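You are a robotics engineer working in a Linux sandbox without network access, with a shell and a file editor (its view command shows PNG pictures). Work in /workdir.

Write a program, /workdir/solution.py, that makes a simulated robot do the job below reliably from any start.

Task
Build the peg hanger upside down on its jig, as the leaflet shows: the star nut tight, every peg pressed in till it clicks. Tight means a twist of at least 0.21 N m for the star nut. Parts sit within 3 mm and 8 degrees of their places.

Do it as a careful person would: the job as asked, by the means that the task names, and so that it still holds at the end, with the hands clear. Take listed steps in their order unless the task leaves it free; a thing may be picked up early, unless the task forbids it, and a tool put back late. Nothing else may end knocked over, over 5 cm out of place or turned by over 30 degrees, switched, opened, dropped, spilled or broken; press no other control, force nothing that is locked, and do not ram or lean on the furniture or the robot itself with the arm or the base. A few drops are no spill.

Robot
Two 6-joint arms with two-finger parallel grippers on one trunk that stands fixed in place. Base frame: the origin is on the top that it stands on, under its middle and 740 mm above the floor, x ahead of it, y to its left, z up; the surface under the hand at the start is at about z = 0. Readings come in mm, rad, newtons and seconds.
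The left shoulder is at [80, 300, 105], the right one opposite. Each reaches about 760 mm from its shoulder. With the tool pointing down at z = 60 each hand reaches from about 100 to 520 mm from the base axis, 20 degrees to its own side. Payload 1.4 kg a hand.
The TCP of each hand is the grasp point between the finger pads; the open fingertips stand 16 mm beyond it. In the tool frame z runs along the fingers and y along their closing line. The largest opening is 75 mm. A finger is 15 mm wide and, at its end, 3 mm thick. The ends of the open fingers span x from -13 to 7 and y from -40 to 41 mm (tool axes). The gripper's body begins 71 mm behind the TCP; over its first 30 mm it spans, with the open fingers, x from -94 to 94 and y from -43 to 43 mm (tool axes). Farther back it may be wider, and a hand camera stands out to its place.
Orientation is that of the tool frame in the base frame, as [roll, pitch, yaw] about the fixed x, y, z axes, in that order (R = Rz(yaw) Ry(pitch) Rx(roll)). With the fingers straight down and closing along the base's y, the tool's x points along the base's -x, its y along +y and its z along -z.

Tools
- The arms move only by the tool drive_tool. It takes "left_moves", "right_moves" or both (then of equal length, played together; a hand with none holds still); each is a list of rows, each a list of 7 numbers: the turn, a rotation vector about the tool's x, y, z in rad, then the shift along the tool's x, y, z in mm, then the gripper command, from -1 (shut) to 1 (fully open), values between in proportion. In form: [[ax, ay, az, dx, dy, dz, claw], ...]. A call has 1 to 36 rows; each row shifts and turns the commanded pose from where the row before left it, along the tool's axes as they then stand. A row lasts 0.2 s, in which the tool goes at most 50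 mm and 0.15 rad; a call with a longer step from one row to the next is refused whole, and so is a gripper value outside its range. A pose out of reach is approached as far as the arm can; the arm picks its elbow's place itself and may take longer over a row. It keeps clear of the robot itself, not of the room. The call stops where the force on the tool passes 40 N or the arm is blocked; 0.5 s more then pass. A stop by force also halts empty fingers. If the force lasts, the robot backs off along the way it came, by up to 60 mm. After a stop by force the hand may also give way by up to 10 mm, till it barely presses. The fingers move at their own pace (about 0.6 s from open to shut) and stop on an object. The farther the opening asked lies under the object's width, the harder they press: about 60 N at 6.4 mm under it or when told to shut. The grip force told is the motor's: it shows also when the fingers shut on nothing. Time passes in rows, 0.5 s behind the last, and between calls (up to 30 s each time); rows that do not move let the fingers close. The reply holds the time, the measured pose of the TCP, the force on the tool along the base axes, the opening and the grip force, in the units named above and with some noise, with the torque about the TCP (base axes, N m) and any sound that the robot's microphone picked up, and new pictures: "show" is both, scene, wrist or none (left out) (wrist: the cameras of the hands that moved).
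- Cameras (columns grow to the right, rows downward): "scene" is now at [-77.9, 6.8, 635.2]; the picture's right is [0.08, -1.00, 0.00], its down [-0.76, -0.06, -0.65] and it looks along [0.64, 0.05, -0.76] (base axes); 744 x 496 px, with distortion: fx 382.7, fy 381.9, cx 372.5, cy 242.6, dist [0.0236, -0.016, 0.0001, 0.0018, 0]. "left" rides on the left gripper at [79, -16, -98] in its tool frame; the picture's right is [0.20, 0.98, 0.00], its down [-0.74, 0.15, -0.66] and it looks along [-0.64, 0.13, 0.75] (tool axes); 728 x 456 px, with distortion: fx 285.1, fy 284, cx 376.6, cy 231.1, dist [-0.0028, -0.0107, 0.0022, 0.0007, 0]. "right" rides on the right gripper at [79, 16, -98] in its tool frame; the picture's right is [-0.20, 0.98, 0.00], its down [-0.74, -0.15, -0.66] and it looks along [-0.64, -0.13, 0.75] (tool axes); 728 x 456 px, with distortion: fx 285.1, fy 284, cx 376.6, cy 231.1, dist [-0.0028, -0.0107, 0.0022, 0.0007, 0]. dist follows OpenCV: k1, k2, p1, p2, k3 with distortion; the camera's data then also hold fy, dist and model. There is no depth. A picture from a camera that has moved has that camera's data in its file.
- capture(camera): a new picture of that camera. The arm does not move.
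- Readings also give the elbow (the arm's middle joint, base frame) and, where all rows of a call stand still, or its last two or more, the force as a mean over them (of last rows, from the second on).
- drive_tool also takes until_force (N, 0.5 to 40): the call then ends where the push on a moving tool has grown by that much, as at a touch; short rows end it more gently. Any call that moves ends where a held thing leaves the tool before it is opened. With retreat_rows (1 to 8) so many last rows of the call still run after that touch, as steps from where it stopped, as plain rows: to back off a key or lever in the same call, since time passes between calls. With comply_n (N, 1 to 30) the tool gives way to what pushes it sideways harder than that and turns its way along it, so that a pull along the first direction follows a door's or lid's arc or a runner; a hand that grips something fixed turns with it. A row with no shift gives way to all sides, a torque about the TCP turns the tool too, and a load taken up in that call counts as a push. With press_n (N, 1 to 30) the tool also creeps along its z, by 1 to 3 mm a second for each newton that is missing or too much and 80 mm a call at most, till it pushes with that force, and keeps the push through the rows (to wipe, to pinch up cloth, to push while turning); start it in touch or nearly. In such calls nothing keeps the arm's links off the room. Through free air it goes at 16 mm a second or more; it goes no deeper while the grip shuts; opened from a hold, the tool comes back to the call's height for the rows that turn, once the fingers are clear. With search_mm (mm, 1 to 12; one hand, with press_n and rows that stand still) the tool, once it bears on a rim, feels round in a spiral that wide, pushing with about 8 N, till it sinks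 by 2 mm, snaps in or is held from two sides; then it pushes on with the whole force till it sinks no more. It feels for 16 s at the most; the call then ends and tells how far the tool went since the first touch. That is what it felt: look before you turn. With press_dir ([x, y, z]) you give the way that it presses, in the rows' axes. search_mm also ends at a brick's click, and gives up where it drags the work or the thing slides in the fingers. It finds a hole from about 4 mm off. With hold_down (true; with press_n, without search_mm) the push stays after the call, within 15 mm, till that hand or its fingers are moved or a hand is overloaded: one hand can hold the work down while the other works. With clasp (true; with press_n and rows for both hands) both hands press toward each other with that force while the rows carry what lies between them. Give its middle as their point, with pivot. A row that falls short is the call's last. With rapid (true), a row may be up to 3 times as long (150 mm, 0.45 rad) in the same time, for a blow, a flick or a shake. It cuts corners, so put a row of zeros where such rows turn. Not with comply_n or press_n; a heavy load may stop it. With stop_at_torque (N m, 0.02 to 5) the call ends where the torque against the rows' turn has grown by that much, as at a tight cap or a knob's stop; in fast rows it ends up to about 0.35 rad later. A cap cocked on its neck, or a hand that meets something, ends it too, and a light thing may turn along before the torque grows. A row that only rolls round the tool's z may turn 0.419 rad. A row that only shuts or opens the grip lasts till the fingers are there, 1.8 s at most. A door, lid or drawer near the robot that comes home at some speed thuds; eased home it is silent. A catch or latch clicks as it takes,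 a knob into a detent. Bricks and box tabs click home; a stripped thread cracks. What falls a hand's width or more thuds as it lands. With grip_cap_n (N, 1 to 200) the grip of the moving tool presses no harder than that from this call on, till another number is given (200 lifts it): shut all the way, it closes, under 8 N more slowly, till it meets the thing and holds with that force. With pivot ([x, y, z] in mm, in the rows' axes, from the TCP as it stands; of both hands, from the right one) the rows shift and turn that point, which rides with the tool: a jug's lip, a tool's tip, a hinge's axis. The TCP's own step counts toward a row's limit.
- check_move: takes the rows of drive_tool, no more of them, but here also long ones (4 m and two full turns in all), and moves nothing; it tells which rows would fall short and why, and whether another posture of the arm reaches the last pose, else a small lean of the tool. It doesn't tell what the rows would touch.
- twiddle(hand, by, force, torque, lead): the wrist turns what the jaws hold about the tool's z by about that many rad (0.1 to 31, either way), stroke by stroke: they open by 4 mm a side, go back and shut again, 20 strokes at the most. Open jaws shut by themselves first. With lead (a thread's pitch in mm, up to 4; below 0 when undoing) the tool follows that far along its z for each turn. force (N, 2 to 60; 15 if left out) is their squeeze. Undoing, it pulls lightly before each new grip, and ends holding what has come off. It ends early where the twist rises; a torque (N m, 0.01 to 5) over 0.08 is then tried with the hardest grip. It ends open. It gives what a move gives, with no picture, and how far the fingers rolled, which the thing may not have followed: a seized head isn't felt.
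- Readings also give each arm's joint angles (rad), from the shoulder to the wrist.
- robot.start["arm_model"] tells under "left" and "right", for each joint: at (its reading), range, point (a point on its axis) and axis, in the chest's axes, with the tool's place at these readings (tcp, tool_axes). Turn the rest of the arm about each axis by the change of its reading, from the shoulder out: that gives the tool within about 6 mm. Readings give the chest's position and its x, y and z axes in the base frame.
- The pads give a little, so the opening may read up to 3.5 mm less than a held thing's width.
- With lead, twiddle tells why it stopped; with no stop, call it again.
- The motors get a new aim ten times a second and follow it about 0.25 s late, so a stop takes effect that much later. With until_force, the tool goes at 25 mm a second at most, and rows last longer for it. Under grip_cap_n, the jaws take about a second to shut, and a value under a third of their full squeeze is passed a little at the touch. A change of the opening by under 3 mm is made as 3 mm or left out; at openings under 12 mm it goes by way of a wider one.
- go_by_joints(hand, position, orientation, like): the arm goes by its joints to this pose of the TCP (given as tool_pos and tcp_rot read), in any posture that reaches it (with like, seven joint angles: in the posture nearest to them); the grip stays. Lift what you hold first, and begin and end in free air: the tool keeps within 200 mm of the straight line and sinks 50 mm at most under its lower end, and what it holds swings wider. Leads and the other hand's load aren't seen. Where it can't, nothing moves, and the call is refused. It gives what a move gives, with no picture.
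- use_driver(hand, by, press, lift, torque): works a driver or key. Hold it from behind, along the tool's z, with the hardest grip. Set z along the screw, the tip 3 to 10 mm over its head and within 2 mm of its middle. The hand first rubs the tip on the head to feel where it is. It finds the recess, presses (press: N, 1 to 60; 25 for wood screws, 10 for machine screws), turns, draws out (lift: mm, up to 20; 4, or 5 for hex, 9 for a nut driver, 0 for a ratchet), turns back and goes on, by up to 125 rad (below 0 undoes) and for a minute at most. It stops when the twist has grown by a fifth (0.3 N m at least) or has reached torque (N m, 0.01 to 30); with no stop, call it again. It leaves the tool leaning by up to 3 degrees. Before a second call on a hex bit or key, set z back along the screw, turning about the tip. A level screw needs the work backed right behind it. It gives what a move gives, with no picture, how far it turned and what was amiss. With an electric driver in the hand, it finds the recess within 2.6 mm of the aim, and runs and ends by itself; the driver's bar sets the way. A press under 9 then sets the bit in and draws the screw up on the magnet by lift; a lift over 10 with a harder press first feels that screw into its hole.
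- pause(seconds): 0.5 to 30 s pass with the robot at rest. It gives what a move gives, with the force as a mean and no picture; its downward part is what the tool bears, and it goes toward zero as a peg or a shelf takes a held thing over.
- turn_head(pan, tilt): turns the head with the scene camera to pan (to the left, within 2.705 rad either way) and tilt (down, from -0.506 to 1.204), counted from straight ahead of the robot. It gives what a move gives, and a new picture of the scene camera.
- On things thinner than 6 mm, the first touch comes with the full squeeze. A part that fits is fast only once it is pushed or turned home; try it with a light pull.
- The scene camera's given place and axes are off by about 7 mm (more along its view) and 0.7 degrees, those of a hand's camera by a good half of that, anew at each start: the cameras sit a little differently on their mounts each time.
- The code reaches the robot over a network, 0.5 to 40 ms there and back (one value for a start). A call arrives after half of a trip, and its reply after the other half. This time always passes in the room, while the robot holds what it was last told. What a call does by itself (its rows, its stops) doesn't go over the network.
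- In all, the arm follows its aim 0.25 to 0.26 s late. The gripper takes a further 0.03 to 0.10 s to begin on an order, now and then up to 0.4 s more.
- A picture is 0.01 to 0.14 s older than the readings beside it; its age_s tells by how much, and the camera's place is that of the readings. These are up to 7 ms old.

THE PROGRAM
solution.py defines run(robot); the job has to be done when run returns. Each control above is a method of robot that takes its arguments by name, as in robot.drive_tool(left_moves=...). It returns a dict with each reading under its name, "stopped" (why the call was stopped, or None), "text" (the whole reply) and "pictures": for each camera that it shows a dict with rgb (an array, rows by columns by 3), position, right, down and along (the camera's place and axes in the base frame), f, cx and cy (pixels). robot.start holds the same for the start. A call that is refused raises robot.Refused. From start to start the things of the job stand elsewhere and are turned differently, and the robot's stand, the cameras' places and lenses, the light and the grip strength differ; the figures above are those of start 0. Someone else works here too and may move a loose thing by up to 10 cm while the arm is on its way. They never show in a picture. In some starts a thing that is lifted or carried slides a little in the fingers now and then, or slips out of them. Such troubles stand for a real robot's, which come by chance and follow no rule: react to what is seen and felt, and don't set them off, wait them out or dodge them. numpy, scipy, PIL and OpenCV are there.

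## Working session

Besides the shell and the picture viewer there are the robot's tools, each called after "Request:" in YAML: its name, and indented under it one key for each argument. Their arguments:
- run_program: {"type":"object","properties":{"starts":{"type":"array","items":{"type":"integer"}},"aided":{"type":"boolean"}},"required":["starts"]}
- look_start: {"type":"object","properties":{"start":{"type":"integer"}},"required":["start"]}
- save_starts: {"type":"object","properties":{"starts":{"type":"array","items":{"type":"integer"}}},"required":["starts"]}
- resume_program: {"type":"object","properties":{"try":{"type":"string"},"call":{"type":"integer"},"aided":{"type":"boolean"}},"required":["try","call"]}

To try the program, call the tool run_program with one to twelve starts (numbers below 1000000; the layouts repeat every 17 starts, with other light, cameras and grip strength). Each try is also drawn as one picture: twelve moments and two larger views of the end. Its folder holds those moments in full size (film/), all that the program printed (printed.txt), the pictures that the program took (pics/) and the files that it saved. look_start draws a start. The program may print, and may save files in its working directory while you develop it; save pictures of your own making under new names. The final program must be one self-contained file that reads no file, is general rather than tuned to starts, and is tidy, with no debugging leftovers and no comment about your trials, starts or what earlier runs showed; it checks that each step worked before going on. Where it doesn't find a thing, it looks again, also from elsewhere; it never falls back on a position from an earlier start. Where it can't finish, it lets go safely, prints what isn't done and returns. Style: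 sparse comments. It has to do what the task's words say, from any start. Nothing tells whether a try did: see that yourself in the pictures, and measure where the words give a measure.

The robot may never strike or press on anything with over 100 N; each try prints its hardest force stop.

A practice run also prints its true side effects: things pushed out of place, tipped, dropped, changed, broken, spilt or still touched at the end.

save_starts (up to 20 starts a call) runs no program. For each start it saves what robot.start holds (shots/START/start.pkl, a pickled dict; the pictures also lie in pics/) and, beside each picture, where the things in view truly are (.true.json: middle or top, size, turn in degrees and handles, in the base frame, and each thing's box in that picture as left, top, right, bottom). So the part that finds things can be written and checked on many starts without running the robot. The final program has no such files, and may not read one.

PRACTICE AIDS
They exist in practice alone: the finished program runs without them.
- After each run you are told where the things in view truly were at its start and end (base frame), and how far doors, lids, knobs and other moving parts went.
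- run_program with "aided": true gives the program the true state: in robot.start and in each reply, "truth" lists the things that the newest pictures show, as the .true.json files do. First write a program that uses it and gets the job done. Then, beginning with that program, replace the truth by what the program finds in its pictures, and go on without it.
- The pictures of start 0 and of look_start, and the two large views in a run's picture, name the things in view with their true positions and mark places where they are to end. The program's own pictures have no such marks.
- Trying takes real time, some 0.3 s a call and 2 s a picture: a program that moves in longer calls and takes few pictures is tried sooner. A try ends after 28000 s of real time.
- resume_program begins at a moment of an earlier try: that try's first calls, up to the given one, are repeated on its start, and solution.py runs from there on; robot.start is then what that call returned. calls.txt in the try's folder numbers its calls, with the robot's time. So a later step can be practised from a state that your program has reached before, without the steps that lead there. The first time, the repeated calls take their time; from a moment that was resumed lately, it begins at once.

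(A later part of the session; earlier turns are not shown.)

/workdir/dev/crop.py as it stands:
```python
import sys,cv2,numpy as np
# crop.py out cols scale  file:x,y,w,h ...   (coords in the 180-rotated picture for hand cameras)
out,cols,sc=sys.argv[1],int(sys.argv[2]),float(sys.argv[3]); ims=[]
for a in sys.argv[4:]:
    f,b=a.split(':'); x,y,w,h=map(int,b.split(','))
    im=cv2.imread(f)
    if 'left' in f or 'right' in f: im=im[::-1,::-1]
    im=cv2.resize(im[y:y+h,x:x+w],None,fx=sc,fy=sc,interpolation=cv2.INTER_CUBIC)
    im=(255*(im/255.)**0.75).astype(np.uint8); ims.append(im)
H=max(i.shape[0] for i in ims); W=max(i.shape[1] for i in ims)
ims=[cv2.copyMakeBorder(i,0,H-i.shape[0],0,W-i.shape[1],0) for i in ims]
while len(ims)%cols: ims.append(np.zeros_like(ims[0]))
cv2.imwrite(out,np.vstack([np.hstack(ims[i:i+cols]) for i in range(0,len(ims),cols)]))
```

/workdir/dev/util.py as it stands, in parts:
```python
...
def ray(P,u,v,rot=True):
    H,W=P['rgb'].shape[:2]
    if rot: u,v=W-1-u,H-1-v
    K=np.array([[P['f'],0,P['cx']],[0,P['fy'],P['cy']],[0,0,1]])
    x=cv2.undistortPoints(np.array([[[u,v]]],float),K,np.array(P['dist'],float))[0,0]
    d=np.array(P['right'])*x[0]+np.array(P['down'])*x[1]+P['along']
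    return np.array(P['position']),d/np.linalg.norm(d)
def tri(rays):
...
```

View /tmp/a.png

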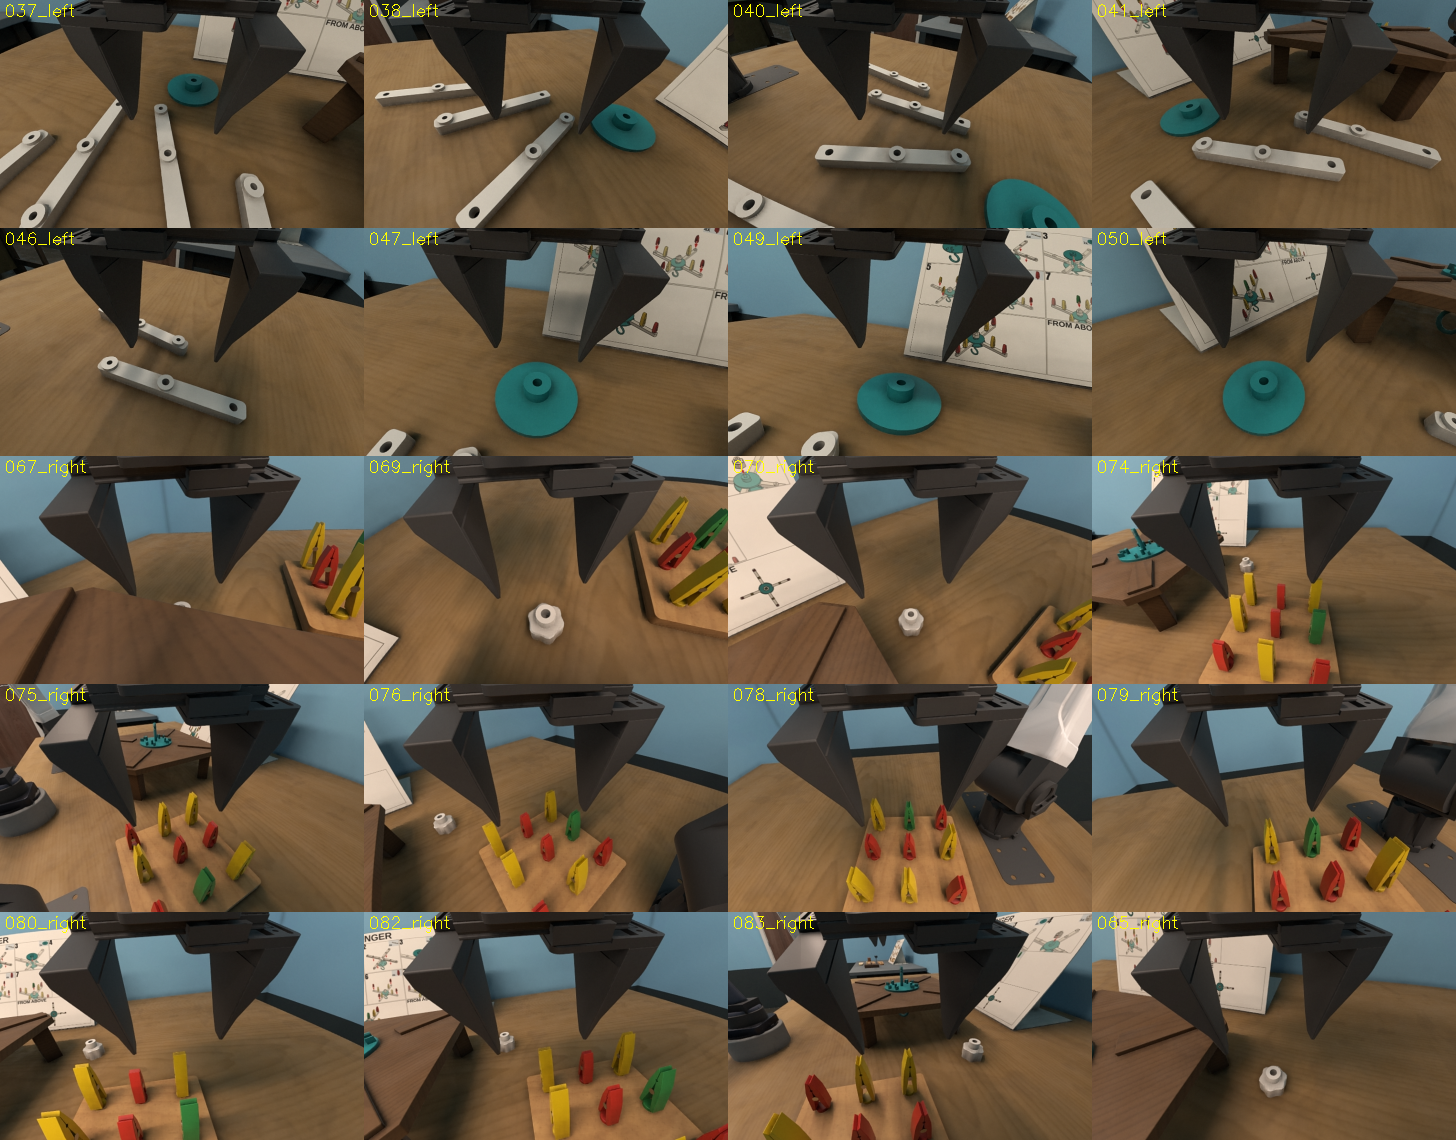

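```bash
cd /workdir; P=runs/005_start0/pics; python3 dev/crop.py /tmp/m.png 3 4 $P/069_right.png:305,280,120,120 runs/004_start0/pics/030_right.png:310,260,120,120 $P/040_left.png:390,250,120,120 $P/078_right.png:300,336,120,120 $P/079_right.png:395,250,120,120 $P/083_right.png:235,275,120,120
```

```text
(no output)
```

View /tmp/m.png

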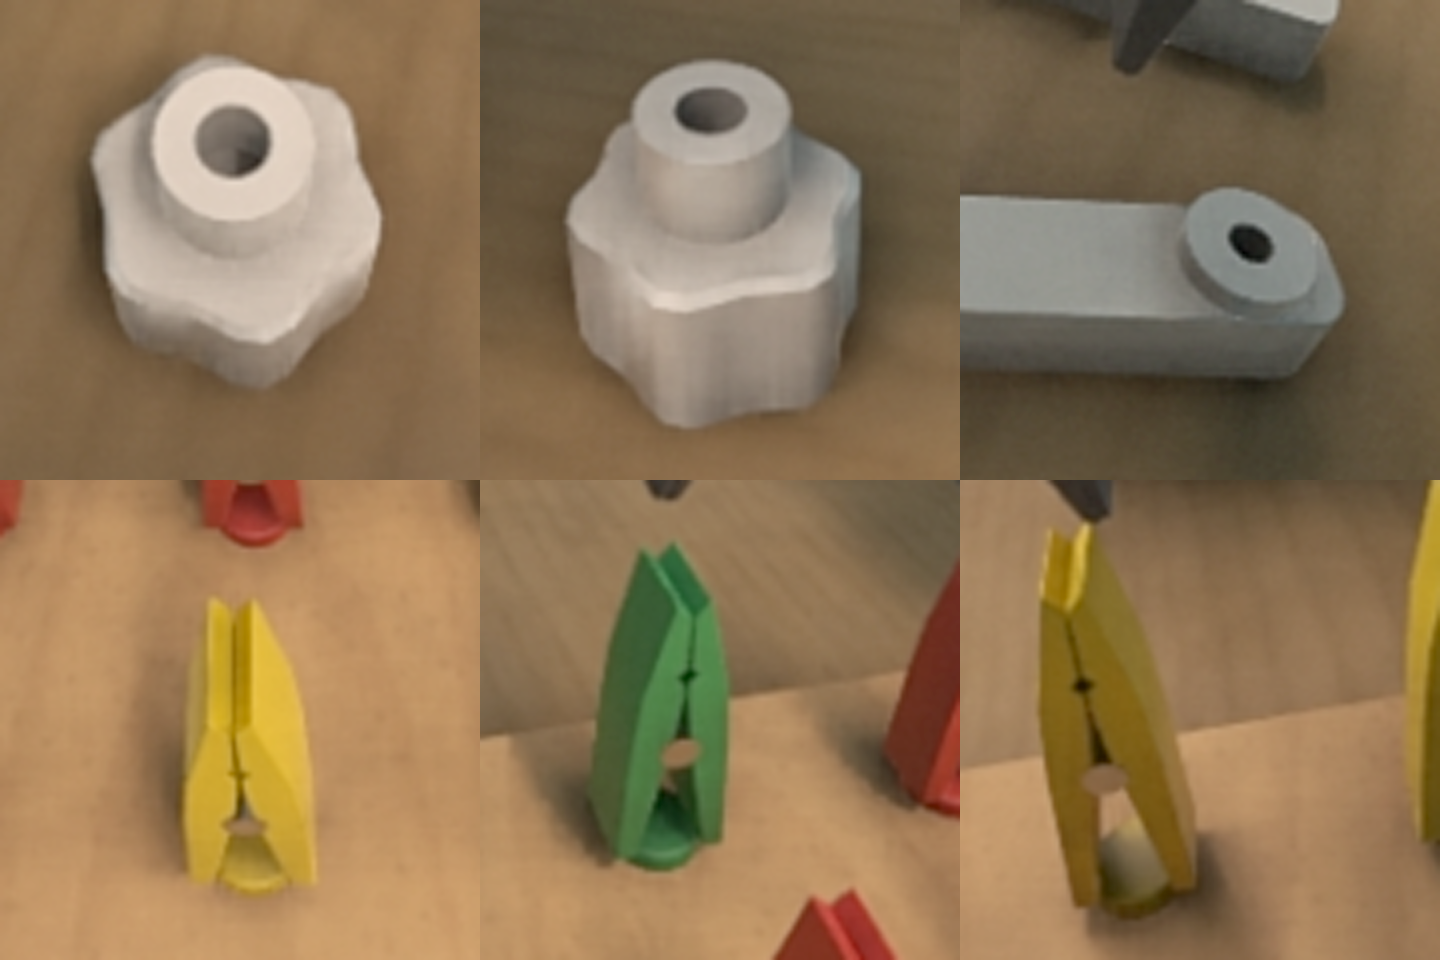

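```bash
mkdir -p /workdir/src; cd /workdir; cat > src/a_geom.py <<'EOF'
"""Builds the peg hanger on its jig. Lengths are in mm, angles in rad, poses are 4 x 4 matrices."""
import itertools
import re

import cv2
import numpy as np
from scipy import ndimage
from scipy.spatial import ConvexHull
from scipy.spatial.transform import Rotation

DEG = np.pi / 180
UP = np.array([0., 0, 1])
HANDS = ('left', 'right')


# ---------------------------------------------------------------- geometry

def rx(a):
    c, s = np.cos(a), np.sin(a)
    return np.array([[1, 0, 0], [0, c, -s], [0, s, c]])


def ry(a):
    c, s = np.cos(a), np.sin(a)
    return np.array([[c, 0, s], [0, 1, 0], [-s, 0, c]])


def rz(a):
    c, s = np.cos(a), np.sin(a)
    return np.array([[c, -s, 0], [s, c, 0], [0, 0, 1]])


def pose(p=(0, 0, 0), R=None):
    T = np.eye(4)
    T[:3, 3] = p
    if R is not None:
        T[:3, :3] = R
    return T


def inv(T):
    return pose(-T[:3, :3].T @ T[:3, 3], T[:3, :3].T)


def apply(T, X):
    return np.asarray(X, float) @ T[:3, :3].T + T[:3, 3]


def shifted(T, d):
    return pose(T[:3, 3] + d, T[:3, :3])


def rotvec(R):
    return Rotation.from_matrix(R).as_rotvec()


def rotmat(v):
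    return cv2.Rodrigues(np.asarray(v, float))[0]


def nudged(T, v):
    """T moved by v = (shift, turn), given in its own axes."""
    return T @ pose(v[:3], rotmat(v[3:]))


def offset(A, B):
    """The v for which nudged(A, v) is B."""
    D = inv(A) @ B
    return np.r_[D[:3, 3], rotvec(D[:3, :3])]


def blend(A, B, s):
    return nudged(A, s * offset(A, B))


def wrap(a, period=2 * np.pi):
    return (a + period / 2) % period - period / 2


def yaw_of(T):
    return np.arctan2(T[1, 0] - T[0, 1], T[0, 0] + T[1, 1])


def tilt_of(T):
    return np.arccos(np.clip(T[2, 2], -1, 1))


def upright(x, y, z=0., yaw=0.):
    return pose((x, y, z), rz(yaw))


def unit(v):
    v = np.asarray(v, float)
    return v / np.maximum(np.linalg.norm(v, axis=-1, keepdims=True), 1e-12)


def norm(v):
    return np.linalg.norm(v, axis=-1)


# ---------------------------------------------------------------- arm kinematics

BASE = {'left': np.array([60., 300, 0]), 'right': np.array([60., -300, 0])}
SIDE = {'left': 1., 'right': -1.}
FLIP = np.diag([-1., 1, -1])
Q_LOW = np.array([-2.55, -1.535, -1.08, -3.106, -1.535, -2.059])
Q_HIGH = np.array([2.55, 2.059, 1.483, -0.035, 1.535, 2.059])
UPPER, FORE, FORE_ANGLE = 264., np.hypot(245, 60), np.arctan2(245, 60)


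def chain(hand, q):
    """A point and the axis of each joint, and the pose of the TCP."""
    R = rz(q[0])
    points, axes = [BASE[hand]], [UP]
    p = BASE[hand] + R @ [20, 0, 105]
    for i, link in ((1, [0, 0, UPPER]), (2, [245, 0, 60]), (3, [0, 0, -74])):
        points.append(p)
        axes.append(R[:, 1])
        R = R @ ry(q[i])
        p = p + R @ link
    points += [p, p]
    axes.append(R[:, 0])
    R = R @ rx(q[4])
    axes.append(R[:, 2])
    R = R @ rz(q[5])
    return np.array(points), np.array(axes), pose(p + R @ [-44, 0, -166.3], R @ FLIP)


def forward(hand, q):
    return chain(hand, q)[2]


def jacobian(hand, q, at=None):
    points, axes, T = chain(hand, q)
    return np.vstack([np.cross(axes, (T[:3, 3] if at is None else at) - points).T, axes.T])


def inverse(hand, T):
    """Joint angles for a pose of the TCP; beyond reach the elbow's angle comes out past its limit."""
    w = apply(T, [-44, 0, -166.3]) - BASE[hand]
    q1 = np.arctan2(w[1], w[0])
    M = rz(-q1) @ T[:3, :3] @ FLIP
    pitch = np.arctan2(M[0, 2], M[2, 2])
    x = np.hypot(w[0], w[1]) - 20 + 74 * np.sin(pitch)
    z = w[2] - 105 + 74 * np.cos(pitch)
    c = (x * x + z * z - UPPER ** 2 - FORE ** 2) / (2 * UPPER * FORE)
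    bend = np.arccos(np.clip(c, -1, 1)) - max(c - 1, 0)
    q2 = np.arctan2(x, z) - np.arctan2(FORE * np.sin(bend), UPPER + FORE * np.cos(bend))
    q3 = bend - FORE_ANGLE
    return np.array([q1, q2, q3, pitch - q2 - q3, np.arcsin(np.clip(-M[1, 2], -1, 1)), np.arctan2(M[1, 0], M[1, 1])])


def joint_room(q):
    return min(np.min(q - Q_LOW), np.min(Q_HIGH - q))


def pointing(heading, lean):
    """Tool axes with the fingers leaning from straight down toward the heading, closing level."""
    return rz(heading) @ ry(-lean) @ FLIP
EOF
cat > src/c_vision.py <<'EOF'


# ---------------------------------------------------------------- pictures

def ramp(x, zero, one):
    return np.clip((x - zero) / (one - zero), 0, 1)


def colour_match(rgb, colour):
    """How well each colour (last axis, 0 to 255) fits a material, from 0 to 1."""
    hsv = cv2.cvtColor(np.asarray(rgb, np.float32).reshape(1, -1, 3), cv2.COLOR_RGB2HSV).reshape(rgb.shape)
    h, s, v = hsv[..., 0], hsv[..., 1], hsv[..., 2]

    def hue(middle, half, soft):
        return ramp(np.abs(wrap(h - middle, 360)), half + soft, half)
    if colour == 'teal':
        return hue(178, 12, 8) * ramp(s, .3, .5) * ramp(v, 12, 25)
    if colour == 'white':
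        return ramp(s, .42, .28) * ramp(v, 45, 80)
    if colour == 'red':
        return hue(0, 12, 7) * ramp(s, .5, .62) * ramp(v, 25, 45)
    if colour == 'yellow':
        return hue(50, 8, 5) * ramp(s, .62, .75) * ramp(v, 30, 55)
    if colour == 'green':
        return hue(125, 28, 15) * ramp(s, .25, .4) * ramp(v, 15, 30)
    if colour == 'wood':
        return hue(27, 13, 10) * ramp(s, .2, .35)
    return ramp(v, 130, 70) * ramp(s * v, 45, 25)


class View:
    """One picture, its lens, and the pose of its camera."""

    def __init__(self, picture):
        self.rgb = picture['rgb'].astype(np.float32)
        self.K = np.array([[picture['f'], 0, picture['cx']], [0, picture.get('fy', picture['f']), picture['cy']], [0, 0, 1]])
        self.dist = np.array(picture.get('dist', np.zeros(5)), float)
        axes = np.array([picture['right'], picture['down'], picture['along']]).T
        self.T = pose(picture['position'], Rotation.from_matrix(axes).as_matrix())
        self.size = np.array(self.rgb.shape[1::-1])
        self.hidden = np.zeros(self.rgb.shape[:2], bool)
        self.maps = {}

    def colour(self, name):
        if name not in self.maps:
            self.maps[name] = colour_match(cv2.GaussianBlur(self.rgb, (0, 0), 0.7), name).astype(np.float32)
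        return self.maps[name]

    def pixels(self, X):
        """Pixels of points given in the camera's axes."""
        z = np.maximum(X[..., 2], 1.)
        x, y = X[..., 0] / z, X[..., 1] / z
        k1, k2, p1, p2, k3 = self.dist
        r2 = np.minimum(x * x + y * y, 3.)
        g = 1 + r2 * (k1 + r2 * (k2 + r2 * k3))
        u = x * g + 2 * p1 * x * y + p2 * (r2 + 2 * x * x)
        v = y * g + p1 * (r2 + 2 * y * y) + 2 * p2 * x * y
        return np.stack([u * self.K[0, 0] + self.K[0, 2], v * self.K[1, 1] + self.K[1, 2]], -1)

    def project(self, X):
        return self.pixels(apply(inv(self.T), X))

    def rays(self, uv):
        xy = cv2.undistortPoints(np.asarray(uv, float).reshape(-1, 1, 2), self.K, self.dist).reshape(-1, 2)
        return unit(np.c_[xy, np.ones(len(xy))] @ self.T[:3, :3].T)

    def on_level(self, uv, z):
        d = self.rays(uv)
        return self.T[:3, 3] + d * ((z - self.T[2, 3]) / np.minimum(d[:, 2], -1e-3))[:, None]

    def shows(self, uv, border=3):
        ok = np.all((uv > border) & (uv < self.size - 1 - border), -1)
        ij = np.clip(uv, 0, self.size - 1).round().astype(int)
        return ok & ~self.hidden[ij[..., 1], ij[..., 0]]


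def sample(image, uv):
    uv = uv.astype(np.float32)
    return cv2.remap(image, uv[..., 0], uv[..., 1], cv2.INTER_LINEAR, borderMode=cv2.BORDER_REPLICATE)


# ---------------------------------------------------------------- fitting shapes to edges

def free_of(solids, eye, X):
    """Which points X are seen from eye past the convex solids (planes, centres, radii)."""
    planes, centres, radii = solids
    free = np.ones(len(X), bool)
    d = X - eye
    length = norm(d)
    d = d / length[:, None]
    to = centres - eye
    along = d @ to.T
    near = (np.sum(to * to, 1) - along ** 2 < radii ** 2) & (along - radii < length[:, None]) & (along + radii > 0)
    i, j = np.nonzero(near)
    if len(i):
        rate = np.einsum('nkc,nc->nk', planes[j, :, :3], d[i])
        gap = -(planes[:, :, :3] @ eye + planes[:, :, 3])[j]
        t = gap / np.where(np.abs(rate) < 1e-9, 1e-9, rate)
        enter = np.max(np.where(rate < -1e-9, t, 0), 1)
        leave = np.minimum(np.min(np.where(rate >= -1e-9, t, 1e9), 1), length[i])
        free[i[enter < leave]] = False
    return free


class Body:
    """A shape at a pose: in the room, or, if it is held, in the axes of that hand's camera.
    slack holds how far the pose may be off, along and about its own axes."""

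    def __init__(self, shape, T, slack=None, held=False):
        self.shape, self.T, self.held = shape, T.copy(), held
        self.slack = None if slack is None else np.array(slack, float)
        self.support = self.seen = 0.
        self.cov = None

    def in_camera(self, view):
        return self.T if self.held else inv(view.T) @ self.T


def visible_edges(view, body, others):
    """Indices of the body's edge points that the picture should show, about 3 px apart."""
    e, C = body.shape, body.in_camera(view)
    eye = inv(C)[:3, 3]
    sight = unit(eye - e.points)
    f1, f2 = np.sum(sight * e.normal1, 1), np.sum(sight * e.normal2, 1)
    outline = (f1 > 0) != (f2 > 0)
    narrow = (np.minimum(f1, f2) > 0) & (np.minimum(f1, f2) < 0.1)
    keep = np.where(e.smooth, outline, np.maximum(f1, f2) > 0.03) & ~(narrow & ~e.smooth & (e.inner == 0))
    across = norm(np.cross(sight, e.tangents))
    keep &= (across > 0.3) & (e.rank < across * e.spacing * view.K[0, 0] / norm(eye - e.points) / 3)
    idx = np.nonzero(keep)[0]
    X = apply(C, e.points[idx])
    idx = idx[(X[:, 2] > 15) & view.shows(view.pixels(X))]
    for other in others:
        if len(idx):
            D = inv(other.in_camera(view))
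            idx = idx[free_of(other.shape.solids, D[:3, 3], apply(D @ C, e.points[idx]))]
    return idx, outline[idx], np.where((f1 > f2)[:, None], e.normal1, e.normal2)[idx] * 0 + (e.normal1 + e.normal2)[idx]


def edge_candidates(view, body, others, reach):
    """For each visible edge point: its pixel, the direction across the edge, and the likely edges on that line."""
    idx, outline, out = visible_edges(view, body, others)
    if len(idx) < 3:
        return None
    e, C = body.shape, body.in_camera(view)
    X = apply(C, e.points[idx])
    uv = view.pixels(X)
    along = unit(view.pixels(X + 0.1 * e.tangents[idx] @ C[:3, :3].T) - uv)
    n = along[:, ::-1] * [1, -1]
    rim = e.inner[idx] > 0
    out = np.where(rim[:, None], e.normal2[idx], out)
    n *= np.where(np.sum((view.pixels(X + 0.1 * out @ C[:3, :3].T) - uv) * n, 1) < 0, -1, 1)[:, None]
    steps = np.arange(-reach - 3, reach + 4.)
    line = uv[:, None] + steps[:, None] * n[:, None]
    rgb = sum(sample(view.rgb, line + k * along[:, None]) for k in (-1, 0, 1)) / 3
    slope = (rgb[:, 2:] - rgb[:, :-2]) / 2
    grad = norm(slope)
    mid, low, high = grad[:, 2:-2], grad[:, 1:-3], grad[:, 3:-1]
    where = steps[3:-3] + np.clip(0.5 * (high - low) / np.maximum(2 * mid - low - high, 1e-6), -.5, .5)
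    contrast = mid / (norm(rgb[:, 3:-3]) + 40)
    like = (mid >= low) * (mid > high) * contrast ** 2 / (contrast ** 2 + 0.025 ** 2)
    match = sample(view.colour(e.colour), line)
    inside, outside = np.maximum(match[:, :-6], match[:, 1:-5]), match[:, 6:]
    darker = slope[:, 2:-2].sum(-1) < 0
    like *= np.where(rim[:, None], (0.1 + 0.9 * inside) * darker,
                     np.where(outline[:, None], (0.03 + 0.97 * inside) * (1 - 0.6 * outside),
                              (0.1 + 0.9 * inside) * (0.3 + 0.7 * outside) * 0.6))
    like *= view.shows(line[:, 3:-3], 1)
    best = np.argsort(-like, 1)[:, :4]
    return dict(idx=idx, points=e.points[idx], uv=uv, n=n, weight=e.weight[idx],
                where=np.take_along_axis(where, best, 1), like=np.take_along_axis(like, best, 1))


def edge_pull(view, body, c, sigma):
    """Residuals across the edges, their weights, and their slopes for the body's and the camera's pose."""
    C = body.in_camera(view)
    X = apply(C, c['points'])
    miss = c['where'] - np.sum((view.pixels(X) - c['uv']) * c['n'], 1)[:, None]
    w = c['like'] * np.exp(-0.5 * (miss / sigma) ** 2)
    total = w.sum(1)
    residual = (w * miss).sum(1) / np.maximum(total, 1e-9)
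    g = c['n'] * view.K[0, 0] / X[:, 2:]
    g = np.c_[g, -np.sum(g * X[:, :2], 1) / X[:, 2]]
    own = g @ C[:3, :3]
    return residual, total / (total + 0.08), np.c_[own, np.cross(c['points'], own)], -np.c_[g, np.cross(X, g)]


def fit(view, bodies, camera_cov=None, reaches=(10, 5, 3), blockers=()):
    """Moves the camera and the bodies, as far as their slack lets them, till the shapes lie on the picture's edges."""
    loose = [b for b in bodies if b.slack is not None]
    start = [view.T.copy()] + [b.T.copy() for b in loose]
    priors = [np.eye(6) * 1e12 if camera_cov is None else np.linalg.inv(camera_cov)]
    priors += [np.diag(b.slack ** -2.) if b.slack.ndim == 1 else np.linalg.inv(b.slack) for b in loose]
    size = 6 * len(start)
    for reach in reaches:
        found = [(b, edge_candidates(view, b, list(bodies) + list(blockers), reach)) for b in bodies]
        for sigma in np.geomspace(reach * 0.6, max(reach * 0.2, 0.6), 5):
            H, rhs = np.zeros((size, size)), np.zeros(size)
            for b, c in found:
                if c is None:
                    b.support = b.seen = 0.
                    continue
                residual, w, own, camera = edge_pull(view, b, c, sigma)
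                b.seen, b.support, b.last = c['weight'].sum(), np.average(w, weights=c['weight']), (c, residual, w)
                J = np.zeros((len(w), size))
                if not b.held:
                    J[:, :6] = camera
                if b.slack is not None:
                    k = 6 + 6 * loose.index(b)
                    J[:, k:k + 6] = own
                w = w * c['weight'] / (0.5 + sigma) ** 2
                H += J.T @ (J * w[:, None])
                rhs += J.T @ (w * residual)
            for k, thing in enumerate([view] + loose):
                s = slice(6 * k, 6 * k + 6)
                H[s, s] += priors[k]
                rhs[s] -= priors[k] @ offset(start[k], thing.T)
            cov = np.linalg.inv(H)
            step = cov @ rhs
            for k, thing in enumerate([view] + loose):
                thing.T = nudged(thing.T, step[6 * k:6 * k + 6])
                thing.cov = cov[6 * k:6 * k + 6, 6 * k:6 * k + 6]
    view.joint_cov = cov
    return sum(b.support * b.seen for b in bodies)
EOF
cat > src/b_shapes.py <<'EOF'


# ---------------------------------------------------------------- shapes of the parts

def ring(r, count, centre=(0, 0)):
    a = np.arange(count) * 2 * np.pi / count
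    return np.c_[r * np.cos(a), r * np.sin(a)] + centre


def rounded(x0, x1, y0, y1, r, count=4):
    a = np.linspace(0, np.pi / 2, count + 1)
    corners = ((x1 - r, y1 - r), (x0 + r, y1 - r), (x0 + r, y0 + r), (x1 - r, y0 + r))
    return np.vstack([np.c_[np.cos(a + k * np.pi / 2), np.sin(a + k * np.pi / 2)] * r + c for k, c in enumerate(corners)])


def oblong(x0, x1, y0, y1):
    return np.array([[x1, y1], [x0, y1], [x0, y0], [x1, y0]], float)


def at_level(outline, z):
    return np.c_[outline, np.full(len(outline), z)]


class Shape:
    """Points along the edges of a part, and the convex solids that hide what lies behind them."""
    PLANES = 18

    def __init__(self, colour, spacing=1.5):
        self.colour, self.step = colour, spacing
        self.rows, self.hulls = [], []

    def edge(self, a, b, n1, n2, T, weight=1., inner=0):
        length = norm(b - a)
        count = max(1, round(length / self.step + 0.013))
        if weight > 0:
            smooth = np.dot(n1, n2) > 0.85
            rest = np.r_[T[:3, :3] @ (b - a) / length, T[:3, :3] @ n1, T[:3, :3] @ n2, smooth, length / count, weight, inner]
            s = (np.arange(count)[:, None] + 0.5) / count
            self.rows.append(np.c_[apply(T, a + s * (b - a)), np.tile(rest, (count, 1))])

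    def solid(self, corners, T=np.eye(4)):
        self.hulls.append(apply(T, corners))

    def loft(self, loops, T=np.eye(4), foot=1., top=1., weight=1.):
        """Edges of a closed skin over anticlockwise loops of points, from the lowest up."""
        loops = np.array(loops)
        ahead = np.roll(loops, -1, 1)
        sides = unit(np.cross(ahead[1:] - loops[:-1], loops[1:] - ahead[:-1]))
        faces = np.concatenate([np.broadcast_to(-UP, sides[:1].shape), sides, np.broadcast_to(UP, sides[:1].shape)])
        for k, i in itertools.product(range(len(loops)), range(loops.shape[1])):
            part = foot if k == 0 else top if k == len(loops) - 1 else 1
            self.edge(loops[k, i], ahead[k, i], faces[k, i], faces[k + 1, i], T, weight * part)
            if k:
                self.edge(loops[k - 1, i], loops[k, i], sides[k - 1, i - 1], sides[k - 1, i], T, weight)

    def prism(self, outline, z0, z1, T=np.eye(4), solid=None, **weights):
        self.loft([at_level(outline, z0), at_level(outline, z1)], T, **weights)
        solid = outline if solid is None else solid
        if len(solid):
            self.solid(np.vstack([at_level(solid, z0), at_level(solid, z1)]), T)

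    def lathe(self, profile, centre=(0, 0), T=np.eye(4), **weights):
        """A round body from (radius, z) pairs."""
        wide = max(r for r, _ in profile)
        count = 24 if wide < 14 else 96
        self.loft([at_level(ring(r * (1 + 3.3 / count ** 2), count, centre), z) for r, z in profile], T, **weights)
        (r0, z0), (r1, z1) = profile[0], profile[-1]
        z1 -= (wide - r1) / 2
        self.solid(np.vstack([at_level(ring(wide, 16, centre), z) for z in (z0 + (wide - r0) / 2, z1)]), T)

    def hole(self, r, z, centre=(0, 0), T=np.eye(4), weight=1.):
        rim = at_level(ring(r * 1.008, 20, centre), z)
        for a, b in zip(rim, np.roll(rim, -1, 0)):
            self.edge(a, b, UP, unit(np.r_[centre, z] - (a + b) / 2), T, weight, inner=1)

    def done(self):
        rows = np.vstack(self.rows)
        self.points, self.tangents, self.normal1, self.normal2 = (rows[:, k:k + 3] for k in (0, 3, 6, 9))
        self.smooth, self.spacing, self.weight, self.inner = rows[:, 12] > 0, rows[:, 13], rows[:, 14], rows[:, 15]
        self.rank = np.arange(len(rows)) * 0.618034 % 1
        planes = []
        for corners in self.hulls:
            eq = np.unique(ConvexHull(corners).equations.round(6), axis=0)
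            planes.append(np.resize(eq, (self.PLANES, 4)) + [0, 0, 0, 0.2])
        centres = np.array([(c.min(0) + c.max(0)) / 2 for c in self.hulls])
        self.solids = np.array(planes), centres, np.array([norm(c - m).max() for c, m in zip(self.hulls, centres)])
        return self
EOF
cat > dev/models.py <<'EOF'
D0=dict(hubz=95,hubt=5,pinr=26,pina=3,pinh=12,pinc=1.2,pinct=1.8,studa=3.9,studc=1.2,studct=2.8,g0=32,g1=41,gi=8.5,go=11.5,gh=8,
 jigz=90,jw=135,jc=110,jt=14,s0=70,s1=160,sw=13,sz=95,
 bx0=-12,bw=8,bh=14,bm=66,bo=125,bhole=3.4,bsock=3.2,bboss=7.5,bround=3,
 dt=5,dboss=12,dhole=4.4,
 nh=22,na=15.2,nb=1.3,nboss=7.5,nhole=3.3,nc=1,
 pt=5.5,pf=3,pfr=7.5,pb=2,p0=9,p1=8.2,p2=6.2,p3=2.7,f1=0.42,f2=0.75,pin0=4.5,pv=4, stem=3,
 stw=78,str=8,sth=3.5)
def hub_shape(D):
    s=Shape('teal')
    z=D['hubz']
    s.lathe([(44,z-D['hubt']),(44,z)],foot=.3)
    s.lathe([(D['studa'],z),(D['studa'],139-D['studc']),(D['studct'],139)],foot=.3)
    for k in range(4):
        T=upright(0,0,0,k*np.pi/2)
        s.lathe([(D['pina'],z),(D['pina'],z+D['pinh']-D['pinc']),(D['pinct'],z+D['pinh'])],(D['pinr'],0),T,foot=.5)
        s.prism(oblong(D['g0'],D['g1'],D['gi'],D['go']),z,z+D['gh'],T,foot=.5)
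        s.prism(oblong(D['g0'],D['g1'],-D['go'],-D['gi']),z,z+D['gh'],T,foot=.5)
    return s.done()
def jig_shape(D):
    s=Shape('wood',3)
    w,c=D['jw'],D['jc']
    o=np.vstack([np.array([[w,-c],[w,c]])@rz(k*np.pi/2+np.pi/4)[:2,:2].T for k in range(4)])
    s.prism(o,D['jigz']-D['jt'],D['jigz'],foot=.3,weight=.5)
    for k in range(4):
        s.prism(oblong(D['s0'],D['s1'],-D['sw'],D['sw']),D['jigz'],D['sz'],upright(0,0,0,k*np.pi/2),foot=.3,weight=.5)
    return s.done()
def bar_shape(D):
    s=Shape('white')
    s.prism(rounded(D['bx0'],D['bx0']+146,-D['bw'],D['bw'],D['bround'],3),0,D['bh'],foot=.5)
    s.hole(D['bhole'],D['bh'],weight=2)
    for x in (D['bm'],D['bo']):
        s.lathe([(D['bboss'],D['bh']),(D['bboss'],18)],(x,0),foot=.3)
        s.hole(D['bsock'],18,(x,0),weight=2)
    return s.done()
def disc_shape(D):
    s=Shape('teal')
    s.lathe([(40,0),(40,D['dt'])],foot=.5)
    s.lathe([(D['dboss'],D['dt']),(D['dboss'],18)],foot=.5)
    s.hole(D['dhole'],18,weight=2)
    return s.done()
def nut_shape(D):
    s=Shape('white',1.2)
    a=np.arange(72)*np.pi/36
    def star(d): return np.c_[np.cos(a),np.sin(a)]*(D['na']+D['nb']*np.cos(6*a)-d)[:,None]
    s.loft([at_level(star(0),0),at_level(star(0),D['nh']-D['nc']),at_level(star(D['nc']),D['nh'])],foot=.5)
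    s.solid(np.vstack([at_level(ring(D['na']+D['nb']-0.6,6),z) for z in (0,D['nh']-.3)]))
    s.lathe([(D['nboss'],D['nh']),(D['nboss'],33)],foot=.3)
    s.hole(D['nhole'],33,weight=2)
    return s.done()
def peg_shape(D,colour,H):
    s=Shape(colour,1.2)
    b=D['pb']; L=H-b
    side=[(D['p0'],b),(D['p1'],b+L*D['f1']),(D['p2'],b+L*D['f2']),(D['p3'],H)]
    T=pose((0,0,0),np.array([[0,0,1],[1,0,0],[0,1,0.]]))
    o=np.array(side+[(0,H-D['pv'])]+[(-y,z) for y,z in side[::-1]]+[(-D['pin0'],b),(-D.get('pin1',2),b+L*D.get('f3',.3)),(D.get('pin1',2),b+L*D.get('f3',.3)),(D['pin0'],b)])
    s.prism(o,-D['pt'],D['pt'],T,solid=np.array(side[:3]+[(D['p3'],H-D['pv'])]+[(-y,z) for y,z in [(D['p3'],H-D['pv'])]+side[2::-1]]))
    s.lathe([(D['pfr'],0),(D['pfr'],D['pf'])],foot=.5)
    s.lathe([(D['stem']-.8,-10),(D['stem'],-9.2),(D['stem'],0)],top=0)
    return s.done()
def stand_shape(D):
    s=Shape('wood',3)
    s.prism(rounded(-D['stw'],D['stw'],-D['stw'],D['stw'],D['str'],3),0,15,foot=.3,weight=.5)
    return s.done()
def all_shapes(D):
    return dict(hub=hub_shape(D),jig=jig_shape(D),bar=bar_shape(D),disc=disc_shape(D),nut=nut_shape(D),
      yellow=peg_shape(D,'yellow',65),red=peg_shape(D,'red',49),green=peg_shape(D,'green',57),stand=stand_shape(D))
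EOF
cat > dev/vu.py <<'EOF'
import pickle,time,json,sys
for f in ('src/a_geom.py','src/b_shapes.py','src/c_vision.py','dev/models.py'): exec(open('/workdir/'+f).read())
np.set_printoptions(suppress=True, linewidth=170, precision=2)
def load(run): return pickle.load(open(f'/workdir/runs/{run}/log.pkl','rb'))
def tcp_of(r,h): return pose(r[h+'_tool_pos'],Rotation.from_euler('xyz',r[h+'_tcp_rot']).as_matrix())
def draw(view,bodies,sc=3,box=None,rot=True,blockers=()):
    im=cv2.resize((255*(view.rgb/255)**.75).astype(np.uint8)[...,::-1],None,fx=sc,fy=sc,interpolation=cv2.INTER_CUBIC)
    pts=[]
    for b in bodies:
        idx=visible_edges(view,b,list(bodies)+list(blockers))[0]
        uv=view.pixels(apply(b.in_camera(view),b.shape.points[idx])); pts.append(uv)
        for u,v in (uv+.5)*sc-.5: cv2.circle(im,(int(u*16),int(v*16)),14,(255,0,255),-1,cv2.LINE_AA,4)
    if box is not None:
        p=np.vstack([pts[i] for i in box])
        if len(p):
            lo=np.maximum(p.min(0)-15,0)*sc; hi=(p.max(0)+15)*sc
            im=im[int(lo[1]):int(hi[1]),int(lo[0]):int(hi[0])]
    return im[::-1,::-1].copy() if rot else im
def mont(ims,out,cols,W=None):
    if W: ims=[cv2.resize(i,None,fx=min(W/i.shape[1],W*.75/i.shape[0]),fy=min(W/i.shape[1],W*.75/i.shape[0]),interpolation=cv2.INTER_AREA) for i in ims]
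    H=max(i.shape[0] for i in ims); W=max(i.shape[1] for i in ims)
    ims=[cv2.copyMakeBorder(i,0,H-i.shape[0],0,W-i.shape[1],0) for i in ims]
    while len(ims)%cols: ims.append(np.zeros_like(ims[0]))
    cv2.imwrite(out,np.vstack([np.hstack(ims[i:i+cols]) for i in range(0,len(ims),cols)]))
def finger_mask(view,r,h):
    C=inv(view.T)@tcp_of(r,h); g=r[h+'_finger_gap']/2; m=np.zeros(view.hidden.shape,np.uint8)
    for s in (1,-1):
        c=np.array([[8,-1,9],[8,5,9],[-6,-1,9],[-6,5,9],[9,26,-60],[9,26,-78],[9,0,-78],[-75,2,-60],[-75,26,-60]],float)
        c[:,1]=s*(c[:,1]+g)
        cv2.fillConvexPoly(m,cv2.convexHull(view.pixels(apply(C,c)).astype(np.int32)),1)
    view.hidden=cv2.dilate(m,np.ones((13,13),np.uint8))>0
def cam_cov(view,lat=8,ang=3*DEG):
    return np.diag([lat]*3+[ang]*3)**2.
EOF
cat > /tmp/t.py <<'EOF'
exec(open('dev/vu.py').read())
t=time.time(); S=all_shapes(D0); print(time.time()-t,{k:len(s.points) for k,s in S.items()})
st,log=load('005_start0')
ims=[]
for i in (11,15):
    r=log[i][2]; v=View(r['pictures']['left']); finger_mask(v,r,'left'); T0=v.T.copy()
    H=upright(320,50,0,-45*DEG)
    B=[Body(S['hub'],H),Body(S['jig'],H)]
    ims.append(draw(v,B,1))
    t=time.time();fit(v,B[:1],cam_cov(v),(30,20,10,5,3));print(time.time()-t,B[0].support,offset(T0,v.T)/[1,1,1,DEG,DEG,DEG])
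    ims.append(draw(v,B,1))
mont(ims+[draw(v,B,4,[0])],'/tmp/m.png',2)
EOF
python3 /tmp/t.py
```

```text
0.09534192085266113 {'hub': 2936, 'jig': 1376, 'bar': 868, 'disc': 1004, 'nut': 1916, 'yellow': 859, 'red': 791, 'green': 827, 'stand': 480}
0.03715705871582031 0.6340178330374312 [-8.52 -6.64  3.27 -2.39 -1.41  0.9 ]
0.03332400321960449 0.6729008508138266 [-6.77 -4.46 -1.69 -0.9  -1.56 -1.01]
```

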